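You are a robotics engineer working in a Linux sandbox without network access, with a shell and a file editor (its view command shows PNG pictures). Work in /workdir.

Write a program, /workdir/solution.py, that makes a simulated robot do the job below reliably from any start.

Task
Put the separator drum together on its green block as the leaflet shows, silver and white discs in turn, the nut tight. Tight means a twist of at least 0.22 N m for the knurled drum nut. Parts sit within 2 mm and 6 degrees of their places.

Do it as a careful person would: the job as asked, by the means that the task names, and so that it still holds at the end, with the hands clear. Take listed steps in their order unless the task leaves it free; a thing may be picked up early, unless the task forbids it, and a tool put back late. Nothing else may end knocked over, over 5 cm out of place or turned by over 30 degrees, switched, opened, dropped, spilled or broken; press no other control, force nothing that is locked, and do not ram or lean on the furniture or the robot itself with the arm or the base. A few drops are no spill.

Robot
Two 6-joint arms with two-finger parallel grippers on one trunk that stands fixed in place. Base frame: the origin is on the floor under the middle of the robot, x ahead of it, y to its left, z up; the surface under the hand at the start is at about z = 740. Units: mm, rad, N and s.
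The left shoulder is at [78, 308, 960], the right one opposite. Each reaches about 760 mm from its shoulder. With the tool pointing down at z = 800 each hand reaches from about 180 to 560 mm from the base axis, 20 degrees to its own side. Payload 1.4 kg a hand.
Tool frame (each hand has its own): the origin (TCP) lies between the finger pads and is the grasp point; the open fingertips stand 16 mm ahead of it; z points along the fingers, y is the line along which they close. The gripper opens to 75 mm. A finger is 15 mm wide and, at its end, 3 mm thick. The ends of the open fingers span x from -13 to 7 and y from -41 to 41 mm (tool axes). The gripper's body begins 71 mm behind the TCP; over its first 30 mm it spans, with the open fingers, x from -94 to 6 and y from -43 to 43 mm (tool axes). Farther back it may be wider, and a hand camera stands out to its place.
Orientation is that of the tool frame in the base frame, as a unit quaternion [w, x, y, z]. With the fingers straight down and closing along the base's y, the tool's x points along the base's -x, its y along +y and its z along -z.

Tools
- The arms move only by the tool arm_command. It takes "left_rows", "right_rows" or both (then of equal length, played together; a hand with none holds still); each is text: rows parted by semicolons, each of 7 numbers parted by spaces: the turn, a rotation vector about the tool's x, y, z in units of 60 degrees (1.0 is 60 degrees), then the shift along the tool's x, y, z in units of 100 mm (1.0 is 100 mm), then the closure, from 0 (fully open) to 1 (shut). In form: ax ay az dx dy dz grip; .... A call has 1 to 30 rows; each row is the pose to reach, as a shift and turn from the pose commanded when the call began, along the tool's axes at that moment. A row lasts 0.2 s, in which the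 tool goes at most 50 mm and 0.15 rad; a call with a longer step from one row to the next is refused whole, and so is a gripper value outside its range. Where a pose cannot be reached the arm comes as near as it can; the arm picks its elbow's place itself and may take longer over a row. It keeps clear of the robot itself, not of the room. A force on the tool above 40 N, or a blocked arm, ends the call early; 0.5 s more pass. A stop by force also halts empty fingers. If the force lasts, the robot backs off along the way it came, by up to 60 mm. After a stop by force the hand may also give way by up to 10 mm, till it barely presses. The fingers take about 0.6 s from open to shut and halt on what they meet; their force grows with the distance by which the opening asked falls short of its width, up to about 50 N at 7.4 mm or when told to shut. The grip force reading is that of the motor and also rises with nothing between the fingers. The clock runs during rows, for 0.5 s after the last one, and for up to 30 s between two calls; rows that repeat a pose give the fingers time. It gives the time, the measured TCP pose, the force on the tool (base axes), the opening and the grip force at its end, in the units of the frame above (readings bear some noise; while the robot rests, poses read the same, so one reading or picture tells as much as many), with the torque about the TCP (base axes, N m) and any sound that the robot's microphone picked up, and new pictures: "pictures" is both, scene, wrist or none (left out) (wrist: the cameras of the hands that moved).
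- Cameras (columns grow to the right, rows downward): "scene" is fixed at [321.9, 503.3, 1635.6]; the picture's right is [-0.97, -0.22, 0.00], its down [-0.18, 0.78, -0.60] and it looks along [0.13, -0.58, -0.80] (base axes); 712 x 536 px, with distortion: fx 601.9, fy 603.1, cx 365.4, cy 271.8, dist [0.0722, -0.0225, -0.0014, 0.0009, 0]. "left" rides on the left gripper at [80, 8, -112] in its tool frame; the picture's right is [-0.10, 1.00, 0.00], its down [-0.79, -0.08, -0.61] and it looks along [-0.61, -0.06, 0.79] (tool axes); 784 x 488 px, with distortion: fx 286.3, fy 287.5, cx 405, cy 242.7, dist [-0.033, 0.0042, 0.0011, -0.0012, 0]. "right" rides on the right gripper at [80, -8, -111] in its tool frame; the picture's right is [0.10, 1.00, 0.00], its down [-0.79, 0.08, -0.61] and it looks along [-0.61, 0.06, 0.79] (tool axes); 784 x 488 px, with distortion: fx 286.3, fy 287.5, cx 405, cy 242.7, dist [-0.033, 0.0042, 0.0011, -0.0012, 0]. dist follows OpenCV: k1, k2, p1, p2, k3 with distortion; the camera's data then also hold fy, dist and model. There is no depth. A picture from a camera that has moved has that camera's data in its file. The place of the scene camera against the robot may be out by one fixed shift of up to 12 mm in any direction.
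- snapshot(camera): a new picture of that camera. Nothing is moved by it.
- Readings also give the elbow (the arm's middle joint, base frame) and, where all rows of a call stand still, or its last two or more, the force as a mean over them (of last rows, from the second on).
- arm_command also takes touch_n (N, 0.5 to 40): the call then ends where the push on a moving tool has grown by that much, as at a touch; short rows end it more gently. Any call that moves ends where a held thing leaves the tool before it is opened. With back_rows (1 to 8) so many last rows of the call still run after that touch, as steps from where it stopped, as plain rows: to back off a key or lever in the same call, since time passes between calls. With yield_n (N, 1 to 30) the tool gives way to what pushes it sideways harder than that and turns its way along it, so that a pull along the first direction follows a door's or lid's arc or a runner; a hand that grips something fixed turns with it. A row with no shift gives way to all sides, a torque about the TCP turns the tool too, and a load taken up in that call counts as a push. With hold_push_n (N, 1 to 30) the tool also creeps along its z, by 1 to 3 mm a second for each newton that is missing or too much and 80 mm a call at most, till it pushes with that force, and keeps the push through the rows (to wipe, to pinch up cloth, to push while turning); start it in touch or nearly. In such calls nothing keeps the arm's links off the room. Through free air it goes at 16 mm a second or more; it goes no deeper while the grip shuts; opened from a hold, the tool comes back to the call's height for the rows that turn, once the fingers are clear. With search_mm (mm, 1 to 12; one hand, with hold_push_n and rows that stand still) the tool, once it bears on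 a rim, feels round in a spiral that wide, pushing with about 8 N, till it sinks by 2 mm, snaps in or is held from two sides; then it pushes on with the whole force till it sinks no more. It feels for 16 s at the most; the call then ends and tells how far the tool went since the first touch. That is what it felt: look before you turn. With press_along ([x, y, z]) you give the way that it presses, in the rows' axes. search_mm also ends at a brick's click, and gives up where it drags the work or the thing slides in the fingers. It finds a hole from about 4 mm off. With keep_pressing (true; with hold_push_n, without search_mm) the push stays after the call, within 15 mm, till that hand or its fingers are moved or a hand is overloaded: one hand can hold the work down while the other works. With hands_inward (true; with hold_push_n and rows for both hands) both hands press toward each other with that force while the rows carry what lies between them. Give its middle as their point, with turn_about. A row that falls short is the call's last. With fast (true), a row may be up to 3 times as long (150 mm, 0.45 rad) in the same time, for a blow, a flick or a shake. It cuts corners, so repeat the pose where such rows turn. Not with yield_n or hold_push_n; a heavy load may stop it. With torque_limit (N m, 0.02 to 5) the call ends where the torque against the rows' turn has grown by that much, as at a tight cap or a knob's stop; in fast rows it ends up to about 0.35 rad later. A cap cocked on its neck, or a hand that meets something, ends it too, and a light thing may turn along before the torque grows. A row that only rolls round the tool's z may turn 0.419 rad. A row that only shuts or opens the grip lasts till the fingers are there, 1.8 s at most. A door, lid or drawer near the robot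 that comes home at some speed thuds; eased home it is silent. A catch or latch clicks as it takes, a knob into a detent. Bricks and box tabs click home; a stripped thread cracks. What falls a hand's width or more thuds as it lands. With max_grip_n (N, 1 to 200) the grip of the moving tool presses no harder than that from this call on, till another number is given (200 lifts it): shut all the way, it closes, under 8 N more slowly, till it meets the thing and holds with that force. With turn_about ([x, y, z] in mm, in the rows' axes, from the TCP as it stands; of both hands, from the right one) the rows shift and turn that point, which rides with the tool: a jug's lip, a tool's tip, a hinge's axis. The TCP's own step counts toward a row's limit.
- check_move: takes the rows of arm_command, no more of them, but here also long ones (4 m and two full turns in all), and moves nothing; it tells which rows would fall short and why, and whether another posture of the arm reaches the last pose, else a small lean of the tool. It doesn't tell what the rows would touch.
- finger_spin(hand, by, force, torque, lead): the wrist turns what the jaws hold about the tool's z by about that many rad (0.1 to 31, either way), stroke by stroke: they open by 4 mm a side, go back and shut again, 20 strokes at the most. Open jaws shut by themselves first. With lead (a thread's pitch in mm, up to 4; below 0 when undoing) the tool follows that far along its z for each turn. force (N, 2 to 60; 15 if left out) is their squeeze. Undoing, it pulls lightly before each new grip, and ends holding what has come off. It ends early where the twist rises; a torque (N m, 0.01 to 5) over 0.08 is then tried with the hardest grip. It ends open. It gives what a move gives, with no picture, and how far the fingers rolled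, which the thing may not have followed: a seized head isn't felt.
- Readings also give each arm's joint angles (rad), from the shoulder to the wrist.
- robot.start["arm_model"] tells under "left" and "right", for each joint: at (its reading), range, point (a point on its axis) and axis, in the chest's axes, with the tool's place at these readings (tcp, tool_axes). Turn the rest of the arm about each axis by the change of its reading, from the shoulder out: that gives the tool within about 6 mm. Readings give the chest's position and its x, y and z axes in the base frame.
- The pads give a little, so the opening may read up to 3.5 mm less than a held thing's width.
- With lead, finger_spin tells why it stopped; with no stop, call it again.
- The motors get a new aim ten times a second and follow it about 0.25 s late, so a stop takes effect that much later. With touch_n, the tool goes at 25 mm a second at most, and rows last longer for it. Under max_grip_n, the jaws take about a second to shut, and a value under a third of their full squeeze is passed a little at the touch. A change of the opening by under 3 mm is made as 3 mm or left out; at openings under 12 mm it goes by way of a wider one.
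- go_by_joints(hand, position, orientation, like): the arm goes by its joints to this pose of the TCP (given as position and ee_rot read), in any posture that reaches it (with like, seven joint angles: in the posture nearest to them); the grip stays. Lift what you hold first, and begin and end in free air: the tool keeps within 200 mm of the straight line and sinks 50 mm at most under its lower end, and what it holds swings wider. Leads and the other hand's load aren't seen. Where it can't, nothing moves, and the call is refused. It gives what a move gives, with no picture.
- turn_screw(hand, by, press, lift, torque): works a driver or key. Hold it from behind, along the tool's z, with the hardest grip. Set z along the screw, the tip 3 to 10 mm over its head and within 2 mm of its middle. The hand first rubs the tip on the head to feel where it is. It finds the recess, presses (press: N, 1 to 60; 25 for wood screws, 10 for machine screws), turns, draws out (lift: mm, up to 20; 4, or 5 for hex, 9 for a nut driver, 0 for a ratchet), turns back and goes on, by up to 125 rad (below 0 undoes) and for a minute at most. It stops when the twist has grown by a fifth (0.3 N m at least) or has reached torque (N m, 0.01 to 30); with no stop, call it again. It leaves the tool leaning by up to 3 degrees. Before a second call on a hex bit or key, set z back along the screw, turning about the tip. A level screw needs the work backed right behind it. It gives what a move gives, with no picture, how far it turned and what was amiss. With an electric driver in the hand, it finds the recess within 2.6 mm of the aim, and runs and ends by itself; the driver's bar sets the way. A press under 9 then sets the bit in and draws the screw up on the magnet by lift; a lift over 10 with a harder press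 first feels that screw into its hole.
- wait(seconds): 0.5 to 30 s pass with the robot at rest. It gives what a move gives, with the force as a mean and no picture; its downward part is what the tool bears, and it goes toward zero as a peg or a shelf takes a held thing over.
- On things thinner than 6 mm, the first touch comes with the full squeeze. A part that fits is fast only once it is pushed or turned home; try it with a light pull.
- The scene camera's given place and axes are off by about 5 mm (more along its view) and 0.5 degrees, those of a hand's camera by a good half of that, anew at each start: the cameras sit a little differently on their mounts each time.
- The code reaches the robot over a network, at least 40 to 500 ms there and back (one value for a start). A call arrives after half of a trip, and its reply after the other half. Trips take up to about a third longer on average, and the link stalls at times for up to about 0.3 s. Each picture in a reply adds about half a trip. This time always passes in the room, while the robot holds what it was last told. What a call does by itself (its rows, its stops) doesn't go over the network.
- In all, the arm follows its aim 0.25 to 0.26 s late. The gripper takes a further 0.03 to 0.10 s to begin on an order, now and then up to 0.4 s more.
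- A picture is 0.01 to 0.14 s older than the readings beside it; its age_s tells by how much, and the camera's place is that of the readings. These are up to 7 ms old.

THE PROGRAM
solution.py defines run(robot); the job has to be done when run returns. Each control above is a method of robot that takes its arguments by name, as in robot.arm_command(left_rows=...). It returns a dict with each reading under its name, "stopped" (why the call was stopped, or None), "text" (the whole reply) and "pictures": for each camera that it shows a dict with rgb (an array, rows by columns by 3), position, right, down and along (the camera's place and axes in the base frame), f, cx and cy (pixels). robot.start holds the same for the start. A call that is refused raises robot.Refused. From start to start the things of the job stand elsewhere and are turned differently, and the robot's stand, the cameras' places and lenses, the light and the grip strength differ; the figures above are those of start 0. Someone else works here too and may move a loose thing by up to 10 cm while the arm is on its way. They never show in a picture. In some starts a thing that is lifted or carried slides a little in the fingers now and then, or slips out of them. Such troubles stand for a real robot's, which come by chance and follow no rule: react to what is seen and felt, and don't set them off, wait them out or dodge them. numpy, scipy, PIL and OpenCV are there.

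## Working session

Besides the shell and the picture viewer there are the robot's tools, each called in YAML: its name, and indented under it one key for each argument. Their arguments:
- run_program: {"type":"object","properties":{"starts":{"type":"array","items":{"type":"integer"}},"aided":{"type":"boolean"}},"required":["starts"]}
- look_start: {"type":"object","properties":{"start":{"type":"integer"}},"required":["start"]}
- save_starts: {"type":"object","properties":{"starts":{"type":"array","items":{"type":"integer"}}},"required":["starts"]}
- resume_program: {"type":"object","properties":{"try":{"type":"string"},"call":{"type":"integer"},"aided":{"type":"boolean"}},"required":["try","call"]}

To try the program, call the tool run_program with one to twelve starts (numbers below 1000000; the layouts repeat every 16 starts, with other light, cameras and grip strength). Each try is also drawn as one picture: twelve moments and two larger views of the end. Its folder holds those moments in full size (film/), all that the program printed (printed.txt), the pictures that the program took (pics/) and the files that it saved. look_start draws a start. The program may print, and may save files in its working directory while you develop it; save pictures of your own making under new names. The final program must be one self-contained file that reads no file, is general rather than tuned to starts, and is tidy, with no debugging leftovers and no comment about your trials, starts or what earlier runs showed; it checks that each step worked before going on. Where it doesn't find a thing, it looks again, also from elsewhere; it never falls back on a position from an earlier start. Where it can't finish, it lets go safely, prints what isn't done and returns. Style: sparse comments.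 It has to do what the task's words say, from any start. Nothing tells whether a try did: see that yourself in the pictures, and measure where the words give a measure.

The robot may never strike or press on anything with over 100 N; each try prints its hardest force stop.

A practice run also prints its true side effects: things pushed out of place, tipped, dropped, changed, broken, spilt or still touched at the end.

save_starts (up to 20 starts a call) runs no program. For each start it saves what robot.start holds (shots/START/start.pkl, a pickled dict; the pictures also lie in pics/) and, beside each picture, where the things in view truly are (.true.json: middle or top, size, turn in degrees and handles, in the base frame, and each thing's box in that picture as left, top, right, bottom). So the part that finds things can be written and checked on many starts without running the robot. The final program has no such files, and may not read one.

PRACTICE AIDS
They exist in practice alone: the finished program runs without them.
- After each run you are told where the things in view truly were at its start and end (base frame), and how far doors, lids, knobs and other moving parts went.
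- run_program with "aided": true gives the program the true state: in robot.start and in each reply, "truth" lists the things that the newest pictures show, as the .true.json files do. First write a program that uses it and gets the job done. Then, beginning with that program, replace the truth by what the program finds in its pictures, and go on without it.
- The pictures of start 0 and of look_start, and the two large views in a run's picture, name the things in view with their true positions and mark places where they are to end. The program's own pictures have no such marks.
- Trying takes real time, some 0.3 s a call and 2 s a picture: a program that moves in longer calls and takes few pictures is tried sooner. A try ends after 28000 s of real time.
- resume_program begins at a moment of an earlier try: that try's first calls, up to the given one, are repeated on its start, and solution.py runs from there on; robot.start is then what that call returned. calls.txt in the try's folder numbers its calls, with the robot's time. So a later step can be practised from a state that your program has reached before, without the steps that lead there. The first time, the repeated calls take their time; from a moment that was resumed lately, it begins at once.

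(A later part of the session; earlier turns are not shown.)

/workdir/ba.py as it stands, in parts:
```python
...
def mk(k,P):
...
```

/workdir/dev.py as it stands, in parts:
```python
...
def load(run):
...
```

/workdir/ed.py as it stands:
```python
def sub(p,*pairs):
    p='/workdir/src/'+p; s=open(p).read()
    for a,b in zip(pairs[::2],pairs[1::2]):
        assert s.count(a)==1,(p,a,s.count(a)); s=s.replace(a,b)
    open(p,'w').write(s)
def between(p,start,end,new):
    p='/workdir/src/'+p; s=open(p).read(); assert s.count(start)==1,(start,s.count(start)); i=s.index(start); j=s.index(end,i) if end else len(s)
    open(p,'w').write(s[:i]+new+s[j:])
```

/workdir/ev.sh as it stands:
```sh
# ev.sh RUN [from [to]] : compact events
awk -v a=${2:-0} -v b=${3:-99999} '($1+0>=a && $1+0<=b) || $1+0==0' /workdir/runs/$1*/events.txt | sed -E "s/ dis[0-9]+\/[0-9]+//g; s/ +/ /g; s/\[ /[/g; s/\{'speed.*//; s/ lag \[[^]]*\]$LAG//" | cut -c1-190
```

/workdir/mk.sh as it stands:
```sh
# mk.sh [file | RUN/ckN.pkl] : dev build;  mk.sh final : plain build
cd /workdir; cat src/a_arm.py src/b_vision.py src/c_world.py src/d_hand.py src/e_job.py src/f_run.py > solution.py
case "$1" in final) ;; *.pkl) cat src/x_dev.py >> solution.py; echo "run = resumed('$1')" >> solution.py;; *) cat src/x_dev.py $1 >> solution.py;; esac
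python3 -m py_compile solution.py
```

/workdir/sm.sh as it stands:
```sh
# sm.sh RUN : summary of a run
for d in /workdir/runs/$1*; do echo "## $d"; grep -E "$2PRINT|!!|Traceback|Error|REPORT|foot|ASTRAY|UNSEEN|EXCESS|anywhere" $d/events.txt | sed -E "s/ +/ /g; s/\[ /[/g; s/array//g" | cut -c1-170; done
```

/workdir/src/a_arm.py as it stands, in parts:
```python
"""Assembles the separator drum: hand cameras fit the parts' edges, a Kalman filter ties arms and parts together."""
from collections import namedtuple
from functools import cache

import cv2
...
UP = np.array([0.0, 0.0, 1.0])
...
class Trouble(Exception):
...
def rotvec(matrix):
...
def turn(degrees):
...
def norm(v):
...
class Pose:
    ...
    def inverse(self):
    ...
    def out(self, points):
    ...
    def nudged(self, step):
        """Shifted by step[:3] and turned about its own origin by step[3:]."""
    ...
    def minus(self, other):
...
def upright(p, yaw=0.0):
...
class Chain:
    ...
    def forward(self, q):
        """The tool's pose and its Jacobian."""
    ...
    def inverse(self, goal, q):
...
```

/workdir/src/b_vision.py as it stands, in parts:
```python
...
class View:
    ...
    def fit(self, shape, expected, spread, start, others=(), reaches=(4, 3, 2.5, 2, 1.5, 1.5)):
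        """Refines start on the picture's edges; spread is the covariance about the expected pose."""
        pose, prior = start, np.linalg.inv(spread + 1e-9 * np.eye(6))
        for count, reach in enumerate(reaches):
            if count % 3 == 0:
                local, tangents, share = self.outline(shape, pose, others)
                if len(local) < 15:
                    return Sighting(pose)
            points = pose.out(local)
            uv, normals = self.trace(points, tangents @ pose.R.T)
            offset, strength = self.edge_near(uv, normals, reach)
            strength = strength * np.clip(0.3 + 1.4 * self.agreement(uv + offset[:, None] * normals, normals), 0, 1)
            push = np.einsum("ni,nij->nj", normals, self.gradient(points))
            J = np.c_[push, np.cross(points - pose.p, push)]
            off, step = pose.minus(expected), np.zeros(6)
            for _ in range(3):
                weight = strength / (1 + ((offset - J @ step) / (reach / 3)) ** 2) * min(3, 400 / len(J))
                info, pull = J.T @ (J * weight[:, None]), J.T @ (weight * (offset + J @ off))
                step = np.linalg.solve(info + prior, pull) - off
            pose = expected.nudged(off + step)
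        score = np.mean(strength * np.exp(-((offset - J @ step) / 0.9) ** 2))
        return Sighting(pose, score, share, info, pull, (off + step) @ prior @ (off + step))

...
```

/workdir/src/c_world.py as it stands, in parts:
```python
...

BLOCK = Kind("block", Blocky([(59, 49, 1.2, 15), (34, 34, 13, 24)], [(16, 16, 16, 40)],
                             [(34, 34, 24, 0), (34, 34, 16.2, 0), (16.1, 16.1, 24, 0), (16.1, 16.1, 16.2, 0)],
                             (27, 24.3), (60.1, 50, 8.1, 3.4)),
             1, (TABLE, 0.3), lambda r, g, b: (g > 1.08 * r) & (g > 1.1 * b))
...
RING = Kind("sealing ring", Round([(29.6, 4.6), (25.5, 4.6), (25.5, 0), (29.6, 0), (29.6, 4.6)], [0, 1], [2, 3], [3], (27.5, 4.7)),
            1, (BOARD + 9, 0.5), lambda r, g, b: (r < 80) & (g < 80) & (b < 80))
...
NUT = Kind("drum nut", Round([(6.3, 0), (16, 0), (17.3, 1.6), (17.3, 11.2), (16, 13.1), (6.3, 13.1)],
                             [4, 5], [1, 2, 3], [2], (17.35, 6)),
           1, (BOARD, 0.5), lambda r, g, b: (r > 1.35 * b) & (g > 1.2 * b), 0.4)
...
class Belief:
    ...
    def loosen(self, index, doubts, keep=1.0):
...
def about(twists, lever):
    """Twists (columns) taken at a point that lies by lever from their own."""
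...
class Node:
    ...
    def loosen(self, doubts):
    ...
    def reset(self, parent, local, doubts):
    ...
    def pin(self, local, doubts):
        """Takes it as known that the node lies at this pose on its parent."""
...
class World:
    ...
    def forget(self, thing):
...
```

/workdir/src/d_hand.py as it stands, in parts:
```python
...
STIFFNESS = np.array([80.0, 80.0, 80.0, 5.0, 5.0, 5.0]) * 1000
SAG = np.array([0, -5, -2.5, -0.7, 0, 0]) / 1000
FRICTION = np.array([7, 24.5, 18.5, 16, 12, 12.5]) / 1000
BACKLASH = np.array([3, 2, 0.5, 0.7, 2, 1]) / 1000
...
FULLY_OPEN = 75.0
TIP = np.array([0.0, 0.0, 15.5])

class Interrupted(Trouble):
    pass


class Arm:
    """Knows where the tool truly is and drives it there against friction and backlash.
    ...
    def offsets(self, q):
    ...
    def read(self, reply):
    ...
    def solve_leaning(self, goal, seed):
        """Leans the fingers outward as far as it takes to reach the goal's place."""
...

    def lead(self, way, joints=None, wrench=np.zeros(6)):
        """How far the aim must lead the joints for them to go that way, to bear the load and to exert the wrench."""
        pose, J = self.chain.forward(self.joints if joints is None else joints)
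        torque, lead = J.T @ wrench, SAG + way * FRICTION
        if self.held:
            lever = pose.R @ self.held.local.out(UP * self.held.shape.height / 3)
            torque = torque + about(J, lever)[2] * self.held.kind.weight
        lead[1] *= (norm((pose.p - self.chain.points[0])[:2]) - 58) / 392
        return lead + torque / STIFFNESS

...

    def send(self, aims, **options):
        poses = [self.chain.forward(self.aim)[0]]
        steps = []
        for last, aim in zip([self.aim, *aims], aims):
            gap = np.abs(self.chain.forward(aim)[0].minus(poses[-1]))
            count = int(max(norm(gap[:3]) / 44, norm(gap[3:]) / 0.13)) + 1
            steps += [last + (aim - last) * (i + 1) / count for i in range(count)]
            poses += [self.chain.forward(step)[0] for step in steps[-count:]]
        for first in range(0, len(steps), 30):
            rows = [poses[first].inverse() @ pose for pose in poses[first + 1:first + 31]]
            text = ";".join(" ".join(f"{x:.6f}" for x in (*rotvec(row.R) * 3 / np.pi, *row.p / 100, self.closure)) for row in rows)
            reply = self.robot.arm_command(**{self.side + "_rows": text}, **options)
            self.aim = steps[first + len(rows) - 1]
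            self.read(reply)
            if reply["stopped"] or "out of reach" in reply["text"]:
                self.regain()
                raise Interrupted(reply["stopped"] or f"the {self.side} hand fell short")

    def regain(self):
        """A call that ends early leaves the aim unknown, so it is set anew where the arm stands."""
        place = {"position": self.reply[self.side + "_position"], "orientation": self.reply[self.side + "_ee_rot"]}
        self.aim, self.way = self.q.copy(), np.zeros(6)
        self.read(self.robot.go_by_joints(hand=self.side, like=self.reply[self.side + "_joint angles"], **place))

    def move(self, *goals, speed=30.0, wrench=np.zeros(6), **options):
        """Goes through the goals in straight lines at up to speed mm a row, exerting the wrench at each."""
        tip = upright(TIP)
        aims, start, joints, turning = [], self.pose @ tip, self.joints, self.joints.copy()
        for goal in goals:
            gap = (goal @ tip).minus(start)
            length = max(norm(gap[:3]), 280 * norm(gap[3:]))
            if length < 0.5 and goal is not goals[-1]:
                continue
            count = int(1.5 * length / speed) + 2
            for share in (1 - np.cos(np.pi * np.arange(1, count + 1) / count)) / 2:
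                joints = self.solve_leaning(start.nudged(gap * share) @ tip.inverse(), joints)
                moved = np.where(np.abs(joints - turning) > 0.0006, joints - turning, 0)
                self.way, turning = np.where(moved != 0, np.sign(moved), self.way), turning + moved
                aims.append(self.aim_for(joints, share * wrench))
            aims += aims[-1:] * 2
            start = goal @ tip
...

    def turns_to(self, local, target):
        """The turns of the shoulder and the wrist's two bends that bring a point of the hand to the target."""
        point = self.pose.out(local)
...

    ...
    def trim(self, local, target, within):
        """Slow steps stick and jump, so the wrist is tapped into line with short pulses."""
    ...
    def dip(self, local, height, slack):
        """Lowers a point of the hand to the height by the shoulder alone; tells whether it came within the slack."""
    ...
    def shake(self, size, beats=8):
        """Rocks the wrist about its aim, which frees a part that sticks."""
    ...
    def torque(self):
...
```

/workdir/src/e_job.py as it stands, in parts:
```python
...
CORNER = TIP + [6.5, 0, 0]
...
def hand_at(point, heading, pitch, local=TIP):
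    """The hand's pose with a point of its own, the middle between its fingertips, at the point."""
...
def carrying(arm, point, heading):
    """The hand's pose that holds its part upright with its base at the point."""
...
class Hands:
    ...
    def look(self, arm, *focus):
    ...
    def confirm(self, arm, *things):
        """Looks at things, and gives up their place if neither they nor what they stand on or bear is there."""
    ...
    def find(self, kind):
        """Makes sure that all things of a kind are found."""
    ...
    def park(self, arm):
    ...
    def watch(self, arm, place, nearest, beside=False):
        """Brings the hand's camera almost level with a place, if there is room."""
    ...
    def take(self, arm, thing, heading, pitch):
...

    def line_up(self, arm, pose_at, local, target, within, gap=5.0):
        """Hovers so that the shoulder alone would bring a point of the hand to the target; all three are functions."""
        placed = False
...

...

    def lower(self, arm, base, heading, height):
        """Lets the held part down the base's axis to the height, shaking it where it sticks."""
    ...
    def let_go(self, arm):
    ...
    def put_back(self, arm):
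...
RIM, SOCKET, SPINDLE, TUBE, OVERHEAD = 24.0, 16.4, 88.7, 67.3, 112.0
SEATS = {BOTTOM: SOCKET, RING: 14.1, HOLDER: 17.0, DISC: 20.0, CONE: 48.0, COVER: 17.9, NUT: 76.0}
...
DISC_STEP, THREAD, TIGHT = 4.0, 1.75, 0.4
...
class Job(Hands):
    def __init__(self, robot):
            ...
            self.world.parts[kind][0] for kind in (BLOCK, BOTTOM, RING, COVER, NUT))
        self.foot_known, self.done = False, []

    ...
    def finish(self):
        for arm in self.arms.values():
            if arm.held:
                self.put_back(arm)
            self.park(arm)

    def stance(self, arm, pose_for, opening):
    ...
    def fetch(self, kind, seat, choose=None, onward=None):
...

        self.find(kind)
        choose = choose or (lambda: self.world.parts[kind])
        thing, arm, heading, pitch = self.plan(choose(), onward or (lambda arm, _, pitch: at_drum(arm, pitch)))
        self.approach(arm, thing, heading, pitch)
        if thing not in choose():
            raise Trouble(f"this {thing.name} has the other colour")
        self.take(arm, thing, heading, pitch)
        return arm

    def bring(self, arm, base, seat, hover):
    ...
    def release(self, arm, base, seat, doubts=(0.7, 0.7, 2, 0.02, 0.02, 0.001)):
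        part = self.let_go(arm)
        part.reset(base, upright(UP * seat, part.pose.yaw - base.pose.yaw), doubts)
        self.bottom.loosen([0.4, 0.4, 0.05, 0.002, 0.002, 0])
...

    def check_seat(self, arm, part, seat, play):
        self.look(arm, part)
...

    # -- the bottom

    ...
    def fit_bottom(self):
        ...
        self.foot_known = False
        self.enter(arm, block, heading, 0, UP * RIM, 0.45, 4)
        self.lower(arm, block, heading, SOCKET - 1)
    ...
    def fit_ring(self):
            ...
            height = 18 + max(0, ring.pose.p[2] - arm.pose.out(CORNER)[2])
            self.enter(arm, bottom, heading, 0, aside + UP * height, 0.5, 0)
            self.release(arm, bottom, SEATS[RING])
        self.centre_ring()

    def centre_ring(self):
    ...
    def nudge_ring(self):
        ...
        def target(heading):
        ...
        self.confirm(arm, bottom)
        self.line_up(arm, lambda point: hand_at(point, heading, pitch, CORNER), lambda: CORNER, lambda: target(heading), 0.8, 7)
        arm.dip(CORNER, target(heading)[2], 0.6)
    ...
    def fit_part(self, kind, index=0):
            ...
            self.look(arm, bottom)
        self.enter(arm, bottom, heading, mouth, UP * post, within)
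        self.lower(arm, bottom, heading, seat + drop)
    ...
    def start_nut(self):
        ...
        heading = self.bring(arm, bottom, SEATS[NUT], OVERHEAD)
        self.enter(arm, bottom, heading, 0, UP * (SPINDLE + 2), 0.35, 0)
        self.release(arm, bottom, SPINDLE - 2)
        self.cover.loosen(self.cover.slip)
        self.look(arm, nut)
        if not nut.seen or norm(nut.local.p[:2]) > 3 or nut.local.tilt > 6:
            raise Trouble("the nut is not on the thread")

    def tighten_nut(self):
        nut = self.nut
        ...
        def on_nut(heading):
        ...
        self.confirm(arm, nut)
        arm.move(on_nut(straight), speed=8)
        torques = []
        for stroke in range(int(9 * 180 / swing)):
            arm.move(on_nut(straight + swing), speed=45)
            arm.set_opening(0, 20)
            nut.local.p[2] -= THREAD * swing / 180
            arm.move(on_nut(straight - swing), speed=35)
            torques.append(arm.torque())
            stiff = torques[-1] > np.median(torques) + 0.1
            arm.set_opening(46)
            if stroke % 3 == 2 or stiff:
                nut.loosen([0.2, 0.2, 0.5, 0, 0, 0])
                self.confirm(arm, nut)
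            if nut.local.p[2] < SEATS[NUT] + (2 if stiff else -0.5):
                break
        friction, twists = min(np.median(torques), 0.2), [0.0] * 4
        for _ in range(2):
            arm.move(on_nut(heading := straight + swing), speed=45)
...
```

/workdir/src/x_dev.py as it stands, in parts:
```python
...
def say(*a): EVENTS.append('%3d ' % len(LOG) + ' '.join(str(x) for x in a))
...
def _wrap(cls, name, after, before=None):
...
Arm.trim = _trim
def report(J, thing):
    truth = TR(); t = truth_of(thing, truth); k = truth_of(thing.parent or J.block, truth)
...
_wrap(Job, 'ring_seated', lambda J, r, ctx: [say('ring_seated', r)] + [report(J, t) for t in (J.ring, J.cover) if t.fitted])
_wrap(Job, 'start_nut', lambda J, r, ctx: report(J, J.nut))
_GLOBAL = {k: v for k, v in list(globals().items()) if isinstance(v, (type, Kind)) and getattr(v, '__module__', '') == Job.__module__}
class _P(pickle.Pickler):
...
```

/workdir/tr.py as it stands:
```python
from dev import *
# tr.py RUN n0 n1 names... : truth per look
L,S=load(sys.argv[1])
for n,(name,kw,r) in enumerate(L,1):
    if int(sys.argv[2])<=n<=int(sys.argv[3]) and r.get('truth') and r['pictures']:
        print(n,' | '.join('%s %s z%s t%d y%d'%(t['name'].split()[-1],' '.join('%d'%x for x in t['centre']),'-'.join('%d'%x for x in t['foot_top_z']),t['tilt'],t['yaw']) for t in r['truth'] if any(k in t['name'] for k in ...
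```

```bash
cd /workdir; python3 - <<'E'
from ed import *
sub('c_world.py','(60.1, 50, 8.1, 3.4)','(59.8, 49.75, 8, 3.4)','[(34, 34, 24, 0), (34, 34, 16.2, 0), (16.1, 16.1, 24, 0), (16.1, 16.1, 16.2, 0)]','[(33.85, 33.85, 23.8, 0), (33.85, 33.85, 16.1, 0), (16, 16, 23.8, 0), (16, 16, 16.1, 0)]','[(59, 49, 1.2, 15), (34, 34, 13, 24)]','[(58.7, 48.7, 1.2, 15), (33.85, 33.85, 13, 23.8)]')
sub('a_arm.py','from collections import namedtuple\n','from collections import namedtuple\nfrom contextlib import suppress\n')
between('d_hand.py','    def send(self','    def turns_to(','''    def send(self, aims, **options):
        poses = [self.chain.forward(self.aim)[0]]
        steps = []
        for last, aim in zip([self.aim, *aims], aims):
            gap = np.abs(self.chain.forward(aim)[0].minus(poses[-1]))
            count = int(max(norm(gap[:3]) / 44, norm(gap[3:]) / 0.14)) + 1
            steps += [last + (aim - last) * (i + 1) / count for i in range(count)]
            poses += [self.chain.forward(step)[0] for step in steps[-count:]]
        for first in range(0, len(steps), 30):
            rows = [poses[first].inverse() @ pose for pose in poses[first + 1:first + 31]]
            text = ";".join(" ".join(f"{x:.6f}" for x in (*rotvec(row.R) * 3 / np.pi, *row.p / 100, self.closure)) for row in rows)
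            self.call(self.robot.arm_command, **{self.side + "_rows": text}, **options)
            self.aim = steps[first + len(rows) - 1]
            if self.reply["stopped"] or "out of reach" in self.reply["text"]:
                why = self.reply["stopped"] or f"the {self.side} hand fell short"
                self.regain()
                raise Trouble(why)

    def call(self, control, **arguments):
        try:
            self.read(control(**arguments))
        except self.robot.Refused as refusal:
            raise Trouble(f"the robot refused: {refusal}") from refusal

    def regain(self):
        """A call that ends early leaves the aim unknown, so it is set anew where the arm stands."""
        self.aim, self.way = self.q.copy(), np.zeros(6)
        position, orientation, like = (self.reply[self.side + key] for key in ("_position", "_ee_rot", "_joint angles"))
        self.call(self.robot.go_by_joints, hand=self.side, position=position, orientation=orientation, like=like)

    def aims_along(self, poses):
        """The aims that take the joints through the poses."""
        aims, joints, turning = [], self.joints, self.joints.copy()
        for pose in poses:
            joints = self.solve_leaning(pose, joints)
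            moved = np.where(np.abs(joints - turning) > 0.0006, joints - turning, 0)
            self.way, turning = np.where(moved != 0, np.sign(moved), self.way), turning + moved
            aims.append(joints - self.offsets(joints - self.errors[0]) + self.way * BACKLASH + self.lead(self.way, joints))
        return aims

    def move(self, *goals, speed=30.0):
        """Takes the fingertips through the goals in straight lines, at up to speed mm a row."""
        tip = upright(TIP)
        poses, start = [], self.pose @ tip
        for goal in goals:
            gap = (goal @ tip).minus(start)
            length = max(norm(gap[:3]), 280 * norm(gap[3:]))
            if length < 0.5 and goal is not goals[-1]:
                continue
            count = int(1.5 * length / speed) + 2
            shares = (1 - np.cos(np.pi * np.arange(1, count + 1) / count)) / 2
            poses += [start.nudged(gap * share) @ tip.inverse() for share in (*shares, 1, 1)]
            start = goal @ tip
        self.send(self.aims_along(poses))

    def sweep(self, width, force, poses):
        """Sets the opening and goes briskly through the poses."""
        self.closure = 1 - width / FULLY_OPEN
        self.send([self.aim, *self.aims_along(poses)], max_grip_n=force)

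''')
between('d_hand.py','    def lead(self','    def send(self','''    def lead(self, way, joints=None):
        """How far the aim must lead the joints for them to go that way and to bear the load."""
        pose, J = self.chain.forward(self.joints if joints is None else joints)
        lead = SAG + way * FRICTION
        lead[1] *= (norm((pose.p - self.chain.points[0])[:2]) - 58) / 392
        if self.held:
            lever = pose.R @ self.held.local.out(UP * self.held.shape.height / 3)
            lead += about(J, lever)[2] * self.held.kind.weight / STIFFNESS
        return lead

''')
sub('d_hand.py','class Interrupted(Trouble):\n    pass\n\n\n','')
between('e_job.py','    def line_up(self','    def lower(self','''    def line_up(self, arm, base, pose_at, local, target, within, gap=5.0):
        """Hovers so that the shoulder alone would bring a point of the hand to the target; all three are functions."""
        placed = False
        for _ in range(5):
            miss = arm.miss(local(), target())
            if not placed or miss > 3.5 or not -3 < arm.pose.out(local())[2] - target()[2] - gap < 6:
                arc = about(arm.J, target() - arm.pose.p)[:3, 1]
                arm.move(pose_at(target() + arc / arc[2] * gap), speed=10)
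                placed, miss = True, arm.miss(local(), target())
            elif miss < 1.3 * within:
                break
            if miss < 3.5:
                arm.trim(local(), target(), within)
            self.confirm(arm, base)

    def descend(self, arm, base, heading, mouth, spot, within, depth=0.0):
        """Lines a point on the held part's axis up with a spot of the base; tells whether it sank by depth past that."""
        part = arm.held
        self.line_up(arm, base, lambda point: carrying(arm, point - UP * mouth, heading),
                     lambda: part.local.out(UP * mouth), lambda: base.pose.out(spot), within)
        level = base.pose.out(spot)[2] - depth
        if not arm.dip(part.local.out(UP * mouth), level - 1, 2.5) and depth:
            arm.shake(0.04)
        return part.pose.out(UP * mouth)[2] < level + 1.5

    def enter(self, arm, base, heading, mouth, post, within, depth=5.0):
        """Puts the held part's mouth over a post of the base, trying round about where it bears on the rim."""
        for aside, angle in ((0, 0), (1.5, 180), (1.5, 0), (1.5, 120), (1.5, 300), (1.5, 60), (1.5, 240)):
            spot = turn(heading + angle - base.pose.yaw) @ [aside, 0, post]
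            if self.descend(arm, base, heading, mouth, spot, within, depth):
                return
            arm.held.loosen([0.7, 0.3, 0.7, 0.01, 0.03, 0.01])
            base.loosen([0.5, 0.5, 0.05, 0.005 * base.fitted, 0.005 * base.fitted, 0])
        raise Trouble(f"the {arm.held.name} does not go on")

''')
sub('e_job.py','self.enter(arm, block, heading, 0, UP * RIM, 0.45, 4)','self.enter(arm, block, heading, 0, RIM, 0.45, 4)',
'self.enter(arm, bottom, heading, 0, aside + UP * height, 0.5, 0)','self.descend(arm, bottom, heading, 0, aside + UP * height, 0.5)',
'self.enter(arm, bottom, heading, mouth, UP * post, within)','self.enter(arm, bottom, heading, mouth, post, within)',
'self.enter(arm, bottom, heading, 0, UP * (SPINDLE + 2), 0.35, 0)','self.descend(arm, bottom, heading, 0, UP * (SPINDLE + 2), 0.35)',
'self.line_up(arm, lambda point: hand_at(point, heading, pitch, CORNER), lambda: CORNER, lambda: target(heading), 0.8, 7)',
'self.line_up(arm, bottom, lambda point: hand_at(point, heading, pitch, CORNER), lambda: CORNER, lambda: target(heading), 0.8, 7)',
'''            if arm.held:
                self.put_back(arm)
            self.park(arm)
''','''            for _ in range(3):
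                with suppress(Trouble):
                    if arm.held:
                        self.put_back(arm)
                    self.park(arm)
                    break
''',
'self.foot_known, self.done = False, []','self.foot_known, self.unseated, self.done = False, None, []',
'''        self.find(kind)
        choose = choose or (lambda: self.world.parts[kind])
''','''        self.find(kind)
        if self.unseated and self.unseated.fitted:
            choose = lambda: [self.unseated]
        choose = choose or (lambda: self.world.parts[kind])
''',
'''        self.take(arm, thing, heading, pitch)
        return arm
''','''        self.unseated = None
        self.take(arm, thing, heading, pitch)
        return arm
''',
'''        part = self.let_go(arm)
        part.reset(''','''        self.unseated = part = self.let_go(arm)
        part.reset(''',
'''            self.release(arm, bottom, SEATS[RING])
''','''            self.release(arm, bottom, SEATS[RING])
            self.unseated = None
''')
between('e_job.py','    def check_seat(self','    # -- the bottom','''    def check_seat(self, arm, part, seat, play, slack=1.9):
        """Looks from above and, in doubt, from the side."""
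        for again in (False, True):
            if again:
                part.loosen([1.5, 1.5, 3, 0.05, 0.05, 0])
                self.watch(arm, part.pose.p + UP * (part.shape.height / 2 + 35), 60)
            self.confirm(arm, part)
            if part.seen and abs(part.local.p[2] - seat) < slack and norm(part.local.p[:2]) < 2 + play and part.local.tilt < 2 * slack:
                part.pin(upright(UP * seat, part.local.yaw), [play, play, 0.3 if slack < 2 else slack, 0.005, 0.005, 1])
                self.unseated = None
                return
        if not part.seen and self.unseated:
            self.world.forget(part)
        raise Trouble(f"the {part.name} is not seated")

''')
between('e_job.py','        self.look(arm, nut)\n','    def tighten_nut','''        self.check_seat(arm, nut, SPINDLE - 2, 1, 4)

''')
between('e_job.py','        arm.move(on_nut(straight), speed=8)\n','        friction, twists','''        arm.move(on_nut(straight), speed=8)
        arm.move(on_nut(straight + swing), speed=45)
        rows = int(swing / 3.7) + 1
        turning = straight + swing * np.r_[1 - (2 * np.arange(rows) + 1) / rows, -1]
        torques = []
        for stroke in range(int(9 * 180 / swing)):
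            nut.local.p[2] -= THREAD * swing / 180
            arm.sweep(0, 20, map(on_nut, turning))
            torques.append(arm.torque())
            stiff = torques[-1] > np.median(torques) + 0.1
            arm.sweep(46, 200, map(on_nut, 2 * straight - turning))
            if stroke % 4 == 3 or stiff:
                nut.loosen([0.2, 0.2, 0.5, 0, 0, 0])
                self.confirm(arm, nut)
            if nut.local.p[2] < SEATS[NUT] + (2 if stiff else -0.5):
                break
''')
sub('x_dev.py',"_wrap(Job, 'start_nut', lambda J, r, ctx: report(J, J.nut))\n","_wrap(Arm, 'sweep', lambda arm, r, ctx, *a: say('sweep t%.1f' % arm.reply['t'], arm.pose.out(TIP), 'yaw %.0f' % arm.pose.yaw, arm.opening))\n",
"def report(J, thing):","_wrap(Hands, 'descend', lambda J, r, ctx, *a: r or say('MISSED', a[4]))\ndef report(J, thing):")
E
cat > xshort.py <<'E'
Job.tighten_nut = lambda J: J.centre_ring()
E
sed -i 's/REPORT|/REPORT|MISSED|/' sm.sh; grep -n "wrench\|Interrupted\|aim_for" src/[a-f]_*.py src/x_dev.py; sh mk.sh; export OMP_NUM_THREADS=1; timeout 100 python3 rp2.py 029 60 >/dev/null; sh sm.sh rp029 2>&1 | tail -5; rm -rf runs/rp*
```

```text
 71/77 look l jump [101.6 -360.5 -119.3] blo61/1 UNSEEN:sealing ring
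 71/77 == REPORT sealing ring UNSEEN local [0. 0. 15.1] tilt 0.0 ('rubber sealing ring', ([-3., -272.]), [759.0, 763.0], 0, 0.0)
 99/92 == REPORT sealing ring seen local [-0.4 0.2 13.8] tilt 0.0 ('rubber sealing ring', ([0., 0.]), [770.0, 774.0], 0, 29.0)
136/118 == REPORT disc holder seen local [0. 0.1 16.6] tilt 0.6 ('disc holder', ([0., 0.]), [773.0, 823.0], 0, 32.0)
157/162 look l jump [0.3 1. -0.2] blo59/3 rin53/1 cov58/0 UNSEEN:drum bottom
```

```bash
cd /workdir
sh mk.sh
```

```text
(no output)
```

run_program:
  starts: [1]
  aided: true

```text
start 1: the program ran to its end; ended at 1021 s after 473 calls; force stops 0; side effects: none; picture: runs/030_start1/film.png
truly, at the start (base frame, mm): green drum block middle [436.0, -62.0, 752.0], turned -2.0 degrees; drum bottom middle [520.0, -205.0, 794.0], turned -49.0 degrees; rubber sealing ring middle [443.0, -360.0, 761.0], turned 0.0 degrees; disc holder middle [537.0, -360.0, 775.0], turned 0.0 degrees; silver disc middle [375.0, 131.0, 768.0], turned 11.0 degrees; white disc middle [390.0, 52.0, 768.0], turned 11.0 degrees; silver disc middle [432.0, 223.0, 768.0], turned 11.0 degrees; white disc middle [520.0, 159.0, 768.0], turned 11.0 degrees; silver disc middle [535.0, 80.0, 768.0], turned 11.0 degrees; white disc middle [462.0, 66.0, 768.0], turned 11.0 degrees; silver disc middle [359.0, 209.0, 768.0], turned 11.0 degrees; red dividing cone middle [447.0, 145.0, 773.0], turned 11.0 degrees; drum cover middle [387.0, -265.0, 779.0], turned 118.0 degrees; knurled drum nut middle [513.0, -283.0, 756.0], turned 76.0 degrees; white drying board middle [485.0, -300.0, 749.0], turned 0.0 degrees; noodle machine crank middle [574.0, 644.0, 927.0], turned to 0.0 degrees (shut 0.0, open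 360.0)
truly, at the end (base frame, mm): green drum block middle [436.0, -62.0, 752.0], turned -2.0 degrees; drum bottom middle [436.0, -62.0, 800.0], turned -4.0 degrees; rubber sealing ring middle [436.0, -61.0, 772.0], turned 45.0 degrees; drum cover middle [436.0, -61.0, 803.0], turned 140.0 degrees; knurled drum nut middle [436.0, -62.0, 839.0], turned 88.0 degrees; white drying board middle [485.0, -300.0, 749.0], turned 0.0 degrees; peg board middle [447.0, 145.0, 760.0], turned 11.0 degrees; noodle tray middle [560.0, 700.0, 852.0], turned 0.0 degrees
truly, parts that move: noodle machine crank turns from 0 (shut) to 360 (open) degrees: 0 at the start, 0 to 0 on the way, 0 at the end
473 The drum is together and its nut is tight.
```

```bash
cd /workdir; sh sm.sh 030 | grep -v REPORT; python3 he.py 030; grep -h CHECKPOINT runs/030*/events.txt | awk '{printf "%s:%s ",$4,$6}'; grep -h "REPORT disc " runs/030*/events.txt | grep -oE "(silver|white)" | tr '\n' ' '
```

```text
## /workdir/runs/030_start1
 7 ASTRAY drum bottom [7.8 3.2 -7.8 0.1 0. 0. ]
 9 ASTRAY drum bottom [-1.5 -0.4 3. -0. 0. 0. ]
 18 foot 40 0.60 0.37 true 45
 20 foot 43 0.63 0.51 true 45
 22 foot 43 0.68 0.41 true 44
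 24 foot 43 0.70 0.54 true 45
 63 look r jump [-0.8 0.7 0.5] blo56/1 UNSEEN:sealing ring
124 look l jump [-0.8 -0.5 -2. ] blo40/8 hol42/13 rin46/11 cov51/11 UNSEEN:drum bottom
264 MISSED [0. 0. 67.3]
473 PRINT The drum is together and its nut is tight.
473 EXCESS blo -0.05(0.13) con -0.83(0.20) hol 0.11(0.19) rin -0.08(0.14) nut -0.16(0.26) cov -0.05(0.16) bot 0.10(0.13) dis -0.56(0.19) dis -0.09(0.20) dis 0.37(0.25) di
030  bottom 1 [ 0.6 -0.9  0.5]; ring 1 [ 0.5 -0.9  0.5]; holder 1 [ 0.2 -1.5  1.3]; disc 8 [-0.1  0.2  0.9]; cone 1 [-0.4  0.4  1.3]; cover 1 [-0.1 -0.4  0.7]; nut 1 [ 0.4 -1.5  0.5]
   seats: bot 0.2 -0.2 16.2; rin -1. 0. 16.2; rin 0.3 0.3 14.; hol 0.2 0.2 17.2; dis 0.3 0.1 19.8; dis 0.2 -0.6 25.1; dis 0.8 -0.4 27.5; dis -0.1 -0.1 33.1; dis 0.2 -0.1 36.2; dis 0.4 -0.3 40.7; dis -0. 0.2 43.8; con 0.2 0.4 47.7; cov 0.2 -0.4 19.3; nut -0.1 0.2 86.9; rin 0.2 0. 13.9; cov 0.3 -0.5 18.3; nut 0. -0.1 76.4;
0:0 35:105 79:217 103:285 103:285 139:393 167:474 192:547 216:609 239:675 272:809 298:882 320:940 344:1047 389:1149 silver white silver white silver white silver 
```

```bash
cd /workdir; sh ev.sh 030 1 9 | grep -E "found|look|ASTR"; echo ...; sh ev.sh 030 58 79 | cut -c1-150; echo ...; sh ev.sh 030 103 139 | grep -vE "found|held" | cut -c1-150
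```

```text
 3 look r jump [-0. -0. 0.] 
 3 found block [438.2 -60.9 740. ] tilt 0 0.63 (array([2.2, 1.1, -0.1]), 0)
 3 found disc holder [533.8 -362.4 750.3] tilt 0 0.82 (array([-3.1, -2.4, 0.5]), 0)
 3 found sealing ring [440.2 -359.9 759.3] tilt 0 0.73 (array([-2.8, 0.1, 0.6]), 0)
 3 found drum nut [511.4 -284.6 750.3] tilt 0 0.70 (array([-1.6, -1.6, 0.9]), 0)
 3 found drum cover [386.9 -263.6 749.7] tilt 0 0.62 (array([-0.2, 1.5, -0.2]), 0)
 3 found drum bottom [514.9 -208.8 753.5] tilt 0 0.43 (array([-5.2, -3.8, 3.8]), 0)
 3 found disc [470.5 67.3 762.3] tilt 0 0.58 (array([8.5, 1.3, 0.3]), 0)
 3 found disc [397.5 54.8 762.3] tilt 0 0.50 (array([7.6, 2.8, 0.3]), 0)
 7 ASTRAY drum bottom [7.8 3.2 -7.8 0.1 0. 0. ]
 7 look r jump [0.3 -3.3 -2. ] blo53/9 hol73/20 nut67/3 bot56/8
 9 ASTRAY drum bottom [-1.5 -0.4 3. -0. 0. 0. ]
 9 look r jump [-0.3 -0.5 0.3] blo47/4 hol79/9 nut65/3 bot54/2
...
 58 grip r [9.2] 10.1 0.0 shift [0.8 -1.3 0.1]
 59 move r t114 [451.2 -90.3 885.1] d [0. 0. 95.2] err [0.2 0.1 -1.1 -0. 0. 0.1]
 60 move r t116 [451.3 -90.1 885.1] d [0. 0. 1.1] err [0.2 0. -0.8 0. -0. -0. ]
 61 grip r [75.] 74.9 0.1 shift [0.2 -0.7 -0. ]
 62 move r t122 [378.4 -100.3 829.6] d [-73.3 -9.6 -54.6] err [-1. -1.1 -3.6 -0.4 0.7 -0.5]
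 63 look r jump [-0.8 0.7 0.5] blo56/1 UNSEEN:sealing ring
 64 move r t128 [307.5 -389.1 945.3] d [-69.1 -288.3 118.7] err [0.4 0.1 0.1 -0.1 0.1 -0.1]
 65 move l t133 [387.3 -12.9 829.6] d [78.3 -404.7 -119.5] err [-3. 1.2 -3.5 0.4 0.6 -0.3]
 66 look l jump [-0.4 -0.2 -0.6] blo40/0 rin44/2 cov47/0 bot41/4
 66 ring_seated False
 66 == REPORT sealing ring seen local [-1. 0. 16.2] tilt 2.2 ('rubber sealing ring', array([1., -3.]), [770.0, 778.0], 3, 45.0)
 67 move l t140 [307.5 389.1 945.3] d [-76.4 401. 119.8] err [-0.8 -0.5 -0.7 -0.1 0.4 -0.2]
 68 move r t145 [434.2 -58. 858.2] d [125.9 331.1 -88. ] err [-2.4 -1.5 -1.9 0.2 0.2 -0.1]
 69 look r jump [-0.1 0.3 -1.1] blo53/4 hol78/2 rin63/4 nut73/1 bot68/2
 70 move r t150 [436. -56.1 795.3] d [4.3 3.1 -59.9] err [-0.8 0.1 0.8 -0.2 0.1 0.2]
 72 trim 1.19 -> 0.63 in 2
 73 look r jump [-0.3 -0.4 -0.8] blo59/0 hol74/0 rin64/2 nut72/0 bot56/1
 75 dip True 7.3 -> -0.1 [-2.9 -2.2 -7.4]
 76 grip r [64] 63.8 0.3 shift [-0.4 -0.3 -0.6]
 77 grip r [75.] 74.9 0.0 shift [-0. -0. 0.]
 78 move r t162 [432.9 -57.8 884.5] d [0. 0. 96.8] err [-0.6 -0.6 -1.3 -0. 0.1 0.1]
 79 move r t167 [377.9 -99.7 829.8] d [-54.4 -41.3 -53.5] err [-1.4 -2.3 -3.7 -0.3 0.6 0.1]
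...
103 move r t215 [432.4 -65.7 885.6] d [0. 0. 74.3] err [-0.5 -0.3 -2.1 -0.1 0.1 0.2]
104 look r jump [0.2 -0.1 -0. ] blo56/0 hol63/0 rin68/0 bot70/0
104 == REPORT disc holder seen local [0.2 0.2 17.2] tilt 0.4 ('disc holder', array([-1., 0.]), [773.0, 823.0], 0, 40.0)
104 STEP fit_part ['disc', 0]
104 CHECKPOINT call 103 real 285
104 CHECKPOINT call 103 real 285
105 move r t218 [432.1 -66.1 885.6] d [0. 0. 2.1] err [0.3 0.2 -1.7 0. -0. 0. ]
106 grip r [75.] 74.7 0.0 shift [-0.1 -0. -0. ]
107 move r t224 [394.7 -270.2 919.6] d [-37.5 -204.2 35.7] err [-2.2 0.6 -0.3 -0. 0.4 0.6]
108 look r jump [0.3 -0. 0.2] blo59/1 hol65/1 rin67/1 nut64/0 cov61/0 bot65/1
109 move l t229 [394.7 230.5 919.6] d [85.2 -161. -29.1] err [-0.4 1.1 0.9 0.3 -0. -0.4]
110 look l jump [1.9 0.5 1. ] blo57/0 hol49/1 rin41/1 bot42/1
110 PLAN disc [361.7 210.3 762.3] left swing 0 pitch 20 [3.6] silver disc
111 move l t234 [396.2 232.2 921.5] d [0. 0. 0.] err [0.4 -0.1 0.4 0. -0.1 -0.2]
112 grip l [70] 69.9 0.0 shift [0.2 0.1 0.1]
113 move l t238 [356.7 211.8 808.9] d [-40.1 -20.4 -113.1] err [-1.6 0.1 -0.8 -0. -0.1 -0.3]
114 look l jump [0.3 0.5 0.3] blo63/3 con43/5 hol70/0 cov45/0 bot40/1
115 move l t241 [356.7 211.7 783. ] d [1.3 -0.7 -25.4] err [-0.3 -0.3 -0.1 -0.2 -0.3 -0.1]
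116 look l jump [0. -0. 0.1] blo68/1 con44/1 hol66/1
117 move l t244 [356.6 211.8 771.1] d [0.2 0.3 -11.9] err [-0.6 -0.3 0.7 -0.2 -0.1 -0.2]
117 dip True 0.7 -> 0.7 [0. 0. 0.]
118 grip l [0 25] 46.4 21.8 shift [-1.7 0.3 -2.2]
119 move l t249 [354.3 211.8 799.6] d [0. 0. 30.] err [0.6 -0.3 0.5 0. 0.2 0. ]
120 look l jump [0.8 0.2 0.9] blo60/0 con38/1 hol69/1 bot36/0
121 move r t252 [307.5 -389.1 945.3] d [-83.5 -117.9 25.9] err [-0.9 -0.8 -0.4 -0.4 0.3 0.4]
123 move l t260 [432.9 -56.9 875.3] d [77.3 -268.6 74.3] err [-1. -0.6 -1.4 -0.1 0.3 -0.1]
124 look l jump [-0.8 -0.5 -2. ] blo40/8 hol42/13 rin46/11 cov51/11 UNSEEN:drum bottom
125 move l t263 [432.9 -56.9 851.9] d [1.8 1.1 -20. ] err [0.5 -0.2 0.5 0. -0.2 -0.3]
126 move l t265 [432.9 -56.9 834.7] d [-0.4 0.2 -17.7] err [0.3 -0.6 1.4 -0.2 -0.1 -0.1]
127 look l jump [-0.1 0.1 -0.9] blo52/1 hol50/3 rin40/1 cov52/4 bot57/5
128 move l t268 [433.9 -57.7 825.6] d [0.9 -0.3 -9.6] err [0. -1.1 1.6 -0.3 0. 0.2]
130 trim 0.92 -> 0.51 in 2
131 look l jump [0.3 0.5 -0. ] blo52/2 hol52/3 rin48/1 cov51/1 bot56/2
132 dip True 12.2 -> 0.8 [-2. 2.3 -11.5]
133 move l t274 [433. -56.6 795.3] d [0.3 -1.2 -20.1] err [0. -0.4 -0.2 0. 0.1 -0.2]
134 move l t276 [433. -56.5 789.3] d [-0. 0.4 -5.8] err [-0.1 -0.4 2.8 -0.1 0. -0. ]
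135 move l t277 [433. -56.5 789.3] d [0.1 0.4 -2.8] err [-0. -0.1 2. -0. -0. 0. ]
136 shake [0.9 0.3 -0. ]
137 move l t281 [433. -56.5 789.3] d [-0.8 -0.2 -2. ] err [0.3 0.1 1.5 -0.2 0. 0. ]
138 grip l [66.4] 66.1 0.1 shift [-3. -3.9 -0.1]
139 move l t286 [430.3 -60.3 885.5] d [0. 0. 94.8] err [-1.9 -1.3 -0.7 -0.1 0.1 -0.1]
```

```bash
cd /workdir; sh ev.sh 030 344 420 | grep -vE "found" | cut -c1-150 | grep -vE "move|grip" | head -60; python3 tq.py 030 448 473 | sed -E 's/ +/ /g' | cut -c1-150;  python3 tr.py 030 400 473 nut | awk '{printf "%s:%s,%s ",$1,$6,$8}'
```

```text
345 look r jump [-0.1 0.3 0.4] blo56/0 cov56/0 bot63/0
345 == REPORT drum cover seen local [0.2 -0.4 19.3] tilt 0.3 ('drum cover', array([0., 0.]), [774.0, 833.0], 0, 145.0)
345 STEP start_nut []
345 CHECKPOINT call 344 real 1047
345 PLAN drum nut [514.8 -283.3 750. ] right swing 0 pitch 20 [] knurled drum nut
349 look r jump [0.8 0.1 0.5] nut68/0
351 look r jump [0.3 0.2 0. ] nut66/0
352 dip True 2.1 -> 2.1 [0. 0. 0.]
355 look r jump [0. 0. 0.2] nut69/0
355 held drum nut seen69 local [3.1 -0.1 19.8] at [513.7 -283.5 777.5] tilt 0.6 open 33.2 true tilt 0 err [-0.7 -0.6 0.2]
358 look r jump [0.2 -0.1 0.2] blo55/0 nut77/1 cov57/0 bot63/0
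358 held drum nut seen77 local [3. 0. 20.] at [438.8 -63.3 866.7] tilt 0.6 open 33.2 true tilt 1 err [0.6 -1.4 0.5]
369 trim 0.87 -> 0.30 in 10
370 look r jump [-0.7 -0.1 -1.2] blo57/0 rin70/1 nut75/0 cov52/1 bot70/0
370 held drum nut seen75 local [3. 0. 20.1] at [438.7 -61.2 850.8] tilt 0.5 open 33.2 true tilt 1 err [0.4 -1.4 0.6]
373 trim 0.89 -> 0.22 in 3
374 look r jump [0.8 -0.3 0.1] blo55/1 rin72/0 nut74/0 cov55/5 bot71/1
374 held drum nut seen74 local [3. 0. 20.1] at [440.3 -61.5 851.1] tilt 0.3 open 33.2 true tilt 0 err [0. -1.7 0.8]
376 trim 0.75 -> 0.32 in 2
377 look r jump [-0.5 0.5 -0.2] blo56/0 rin70/1 nut75/0 cov54/3 bot69/0
377 held drum nut seen75 local [3. 0. 20.2] at [439.3 -60.9 850.8] tilt 0.5 open 33.2 true tilt 1 err [0.1 -1. 0.6]
384 trim 0.55 -> 0.08 in 7
385 look r jump [0.1 -0. -0. ] blo56/0 rin73/0 nut75/0 cov55/0 bot70/0
385 held drum nut seen75 local [3. 0. 20.2] at [439.7 -61.3 850.8] tilt 0.4 open 33.2 true tilt 0 err [0.4 -1.5 0.5]
387 dip True 5.0 -> -0.2 [-1.2 -0.7 -5.1]
390 look r jump [0.1 -0. 0.2] blo57/0 nut67/0 cov59/0 bot75/0
390 == REPORT drum nut seen local [-0.1 0.2 86.9] tilt 0.3 ('knurled drum nut', array([0., 0.]), [843.0, 856.0], 0, 107.0)
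390 STEP tighten_nut []
390 CHECKPOINT call 389 real 1149
394 look r jump [0.3 0.3 0.5] blo60/0 rin72/0 nut55/2 cov50/0
399 look l jump [-0.3 -0. -0.4] blo35/1 rin59/1 nut37/0 cov51/1
399 ring_seated True
399 == REPORT sealing ring seen local [0.2 0. 13.9] tilt 0.1 ('rubber sealing ring', array([0., 0.]), [770.0, 775.0], 0, 49.0)
399 == REPORT drum cover seen local [0.3 -0.5 18.3] tilt 0.1 ('drum cover', array([0., 0.]), [774.0, 833.0], 0, 145.0)
404 look r jump [0.1 0.4 -1.1] blo56/0 rin71/0 nut64/2 cov59/0 bot73/2
407 sweep t787.4 [438.7 -62.8 847.1] yaw -12 34.4
407 twist 0.14 lag 38
408 sweep t791.2 [440.1 -61.6 847.3] yaw 76 46.4
409 sweep t795.5 [439.3 -62.4 845.8] yaw -11 34.4
409 twist 0.12 lag 40
410 sweep t799.3 [438.4 -62.8 844.8] yaw 76 46.4
411 sweep t803.7 [438.7 -62.2 846. ] yaw -11 34.4
411 twist 0.15 lag 40
412 sweep t807.5 [439.1 -61.9 846. ] yaw 76 46.4
413 sweep t811.8 [438.9 -61.7 846.6] yaw -11 34.4
413 twist 0.09 lag 38
414 sweep t815.4 [439.5 -61.9 846. ] yaw 76 46.4
415 look r jump [-0.1 0.4 -0.3] blo42/1 rin71/1 nut72/0 cov61/1 bot61/0
416 sweep t821.0 [439.2 -62.2 846.2] yaw -11 34.4
416 twist 0.11 lag 37
417 sweep t824.8 [439.6 -62.2 845.9] yaw 76 46.4
418 sweep t829.1 [439. -62.4 845.4] yaw -11 34.4
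418 twist 0.12 lag 39
419 sweep t832.7 [439.7 -61.8 845.6] yaw 76 46.4
420 sweep t837.3 [439.4 -62. 845.6] yaw -11 34.4
420 twist 0.15 lag 37
448 t943 15 cmd-84.7 yaw 75.2 [436.1 -67.3 855.7] F [-8.7 -3.1 -0.6] M [-0.07, -0.11, -0.05] op 46.5 0.0 
449 t948 15 cmd 84.7 yaw -12.6 [431.1 -58.6 856. ] F [-7.6 -6.8 -0.4] M [-0.05, 0.02, 0.1] op 33.6 18.1 
450 t951 15 cmd-84.7 yaw 74.8 [435.6 -67.5 856.2] F [-9.4 -3.8 -0.3] M [-0.06, -0.13, -0.07] op 45.6 0.2 
451 t952 1 cmd 0.0 yaw 75.7 [435.5 -68.2 856.1] F [-11. -4.1 -1.9] M [-0.03, -0.08, -0.1] op 45.6 0.1 nut 123 cover 141 bottom -4 block -2
452 t957 15 cmd 84.8 yaw -13.2 [430.9 -58.6 856.8] F [-7.6 -6.6 -0.3] M [0.01, -0.03, 0.1] op 33.4 16.3 
453 t961 15 cmd-84.8 yaw 74.6 [435.7 -67.9 855. ] F [-10. -2.3 -0.7] M [-0.04, -0.13, -0.07] op 45.4 0.1 
454 t965 15 cmd 84.7 yaw -12.3 [430.6 -58.4 855.2] F [-8.4 -7.6 0.6] M [0.01, 0.04, 0.11] op 33.6 16.5 
455 t969 15 cmd-84.7 yaw 75.6 [436.5 -67.7 854.7] F [-6.9 -2.7 -0.8] M [-0.07, -0.1, -0.1] op 45.6 0.0 
456 t974 15 cmd 84.7 yaw -12.6 [431.2 -58.5 855.2] F [-6.7 -8. -0.5] M [-0.04, 0.01, 0.12] op 33.4 16.7 
457 t977 15 cmd-84.7 yaw 74.4 [435.5 -67.8 854.2] F [-8.6 -3.2 -0.9] M [-0.02, -0.11, -0.07] op 45.4 0.1 
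458 t982 15 cmd 84.7 yaw -12.6 [431.1 -58.6 854.7] F [-6.8 -7.1 -0.6] M [-0.04, 0.03, 0.13] op 33.4 16.3 
459 t985 15 cmd-84.7 yaw 74.6 [436.2 -67.9 854.2] F [-9.6 -3.7 -0.7] M [-0.05, -0.11, -0.11] op 45.4 0.1 
460 t986 1 cmd 0.0 yaw 75.8 [435.2 -68. 854.2] F [-9.1 -3.6 -0.8] M [-0.02, -0.12, -0.07] op 45.4 0.1 nut 125 cover 141 bottom -4 block -2
461 t991 15 cmd 84.7 yaw -11.5 [431.1 -58.4 854.7] F [-7.8 -7. -0.2] M [0.06, -0.02, 0.45] op 33.6 15.6 
462 t994 15 cmd-84.7 yaw 74.9 [436.3 -68.1 854.9] F [-10.5 -4. -1.6] M [-0.04, -0.11, -0.06] op 45.6 0.2 
463 t995 1 cmd 0.0 yaw 75.8 [435.9 -67.8 854.8] F [-8.8 -3.1 -0.2] M [-0.05, -0.12, -0.11] op 45.6 0.0 nut 95 cover 141 bottom -5 block -2
464 t997 4 cmd 0.5 yaw 75.9 [434.6 -65.6 853.8] F [ 0.8 -1. 4.5] M [0.03, 0.12, 0.08] op 45.6 0.0 
465 t998 3 cmd 0.0 yaw 76.0 [433.8 -65.5 853.7] F [ 0.9 -1.1 4.2] M [0.06, -0.06, 0.11] op 33.2 59.8 
466 t1001 11 cmd 4.1 yaw 73.5 [433.6 -65.6 854.5] F [ 7.7 1.8 -1.6] M [0.11, 0.22, 0.58] op 33.2 60.0 
467 t1004 11 cmd 2.4 yaw 71.5 [433.2 -65.6 854.6] F [9.8 3.7 0.3] M [-0.02, 0.27, 0.68] op 33.2 59.8 
468 t1007 12 cmd 2.9 yaw 69.7 [432.9 -65.2 853.6] F [ 0.6 -1.3 5.6] M [0.12, 0.2, 0.78] op 33.2 60.3 
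469 t1010 13 cmd 1.9 yaw 67.8 [432.9 -65.1 854.7] F [10.1 3.1 0.7] M [0.04, 0.14, 0.86] op 33.2 59.8 
470 t1011 4 cmd -4.4 yaw 68.1 [432.5 -64.7 854.8] F [10.2 3.8 -0.1] M [0.04, 0.25, 0.25] op 33.2 60.0 
471 t1013 3 cmd 0.0 yaw 68.1 [432.6 -65. 854.2] F [1. 0.2 0.8] M [0.03, 0.03, -0.03] op 46.2 0.1 
472 t1015 7 cmd -0.3 yaw 68.1 [432.3 -65.3 888.3] F [-0.9 -0.9 -4.8] M [0.12, -0.08, 0.12] op 46.2 0.1 
473 t1016 1 cmd 0.0 yaw 68.1 [432.3 -65.3 888.4] F [ 0. -1.7 -4.3] M [0.11, -0.05, 0.07] op 46.2 0.0 nut 88 cover 140 bottom -4 block -2
404:z843-856,y107 415:z841-854,y109 424:z839-852,y112 433:z838-851,y115 442:z836-849,y121 451:z834-847,y123 460:z833-846,y125 463:z832-845,y95 473:z832-845,y88 
```

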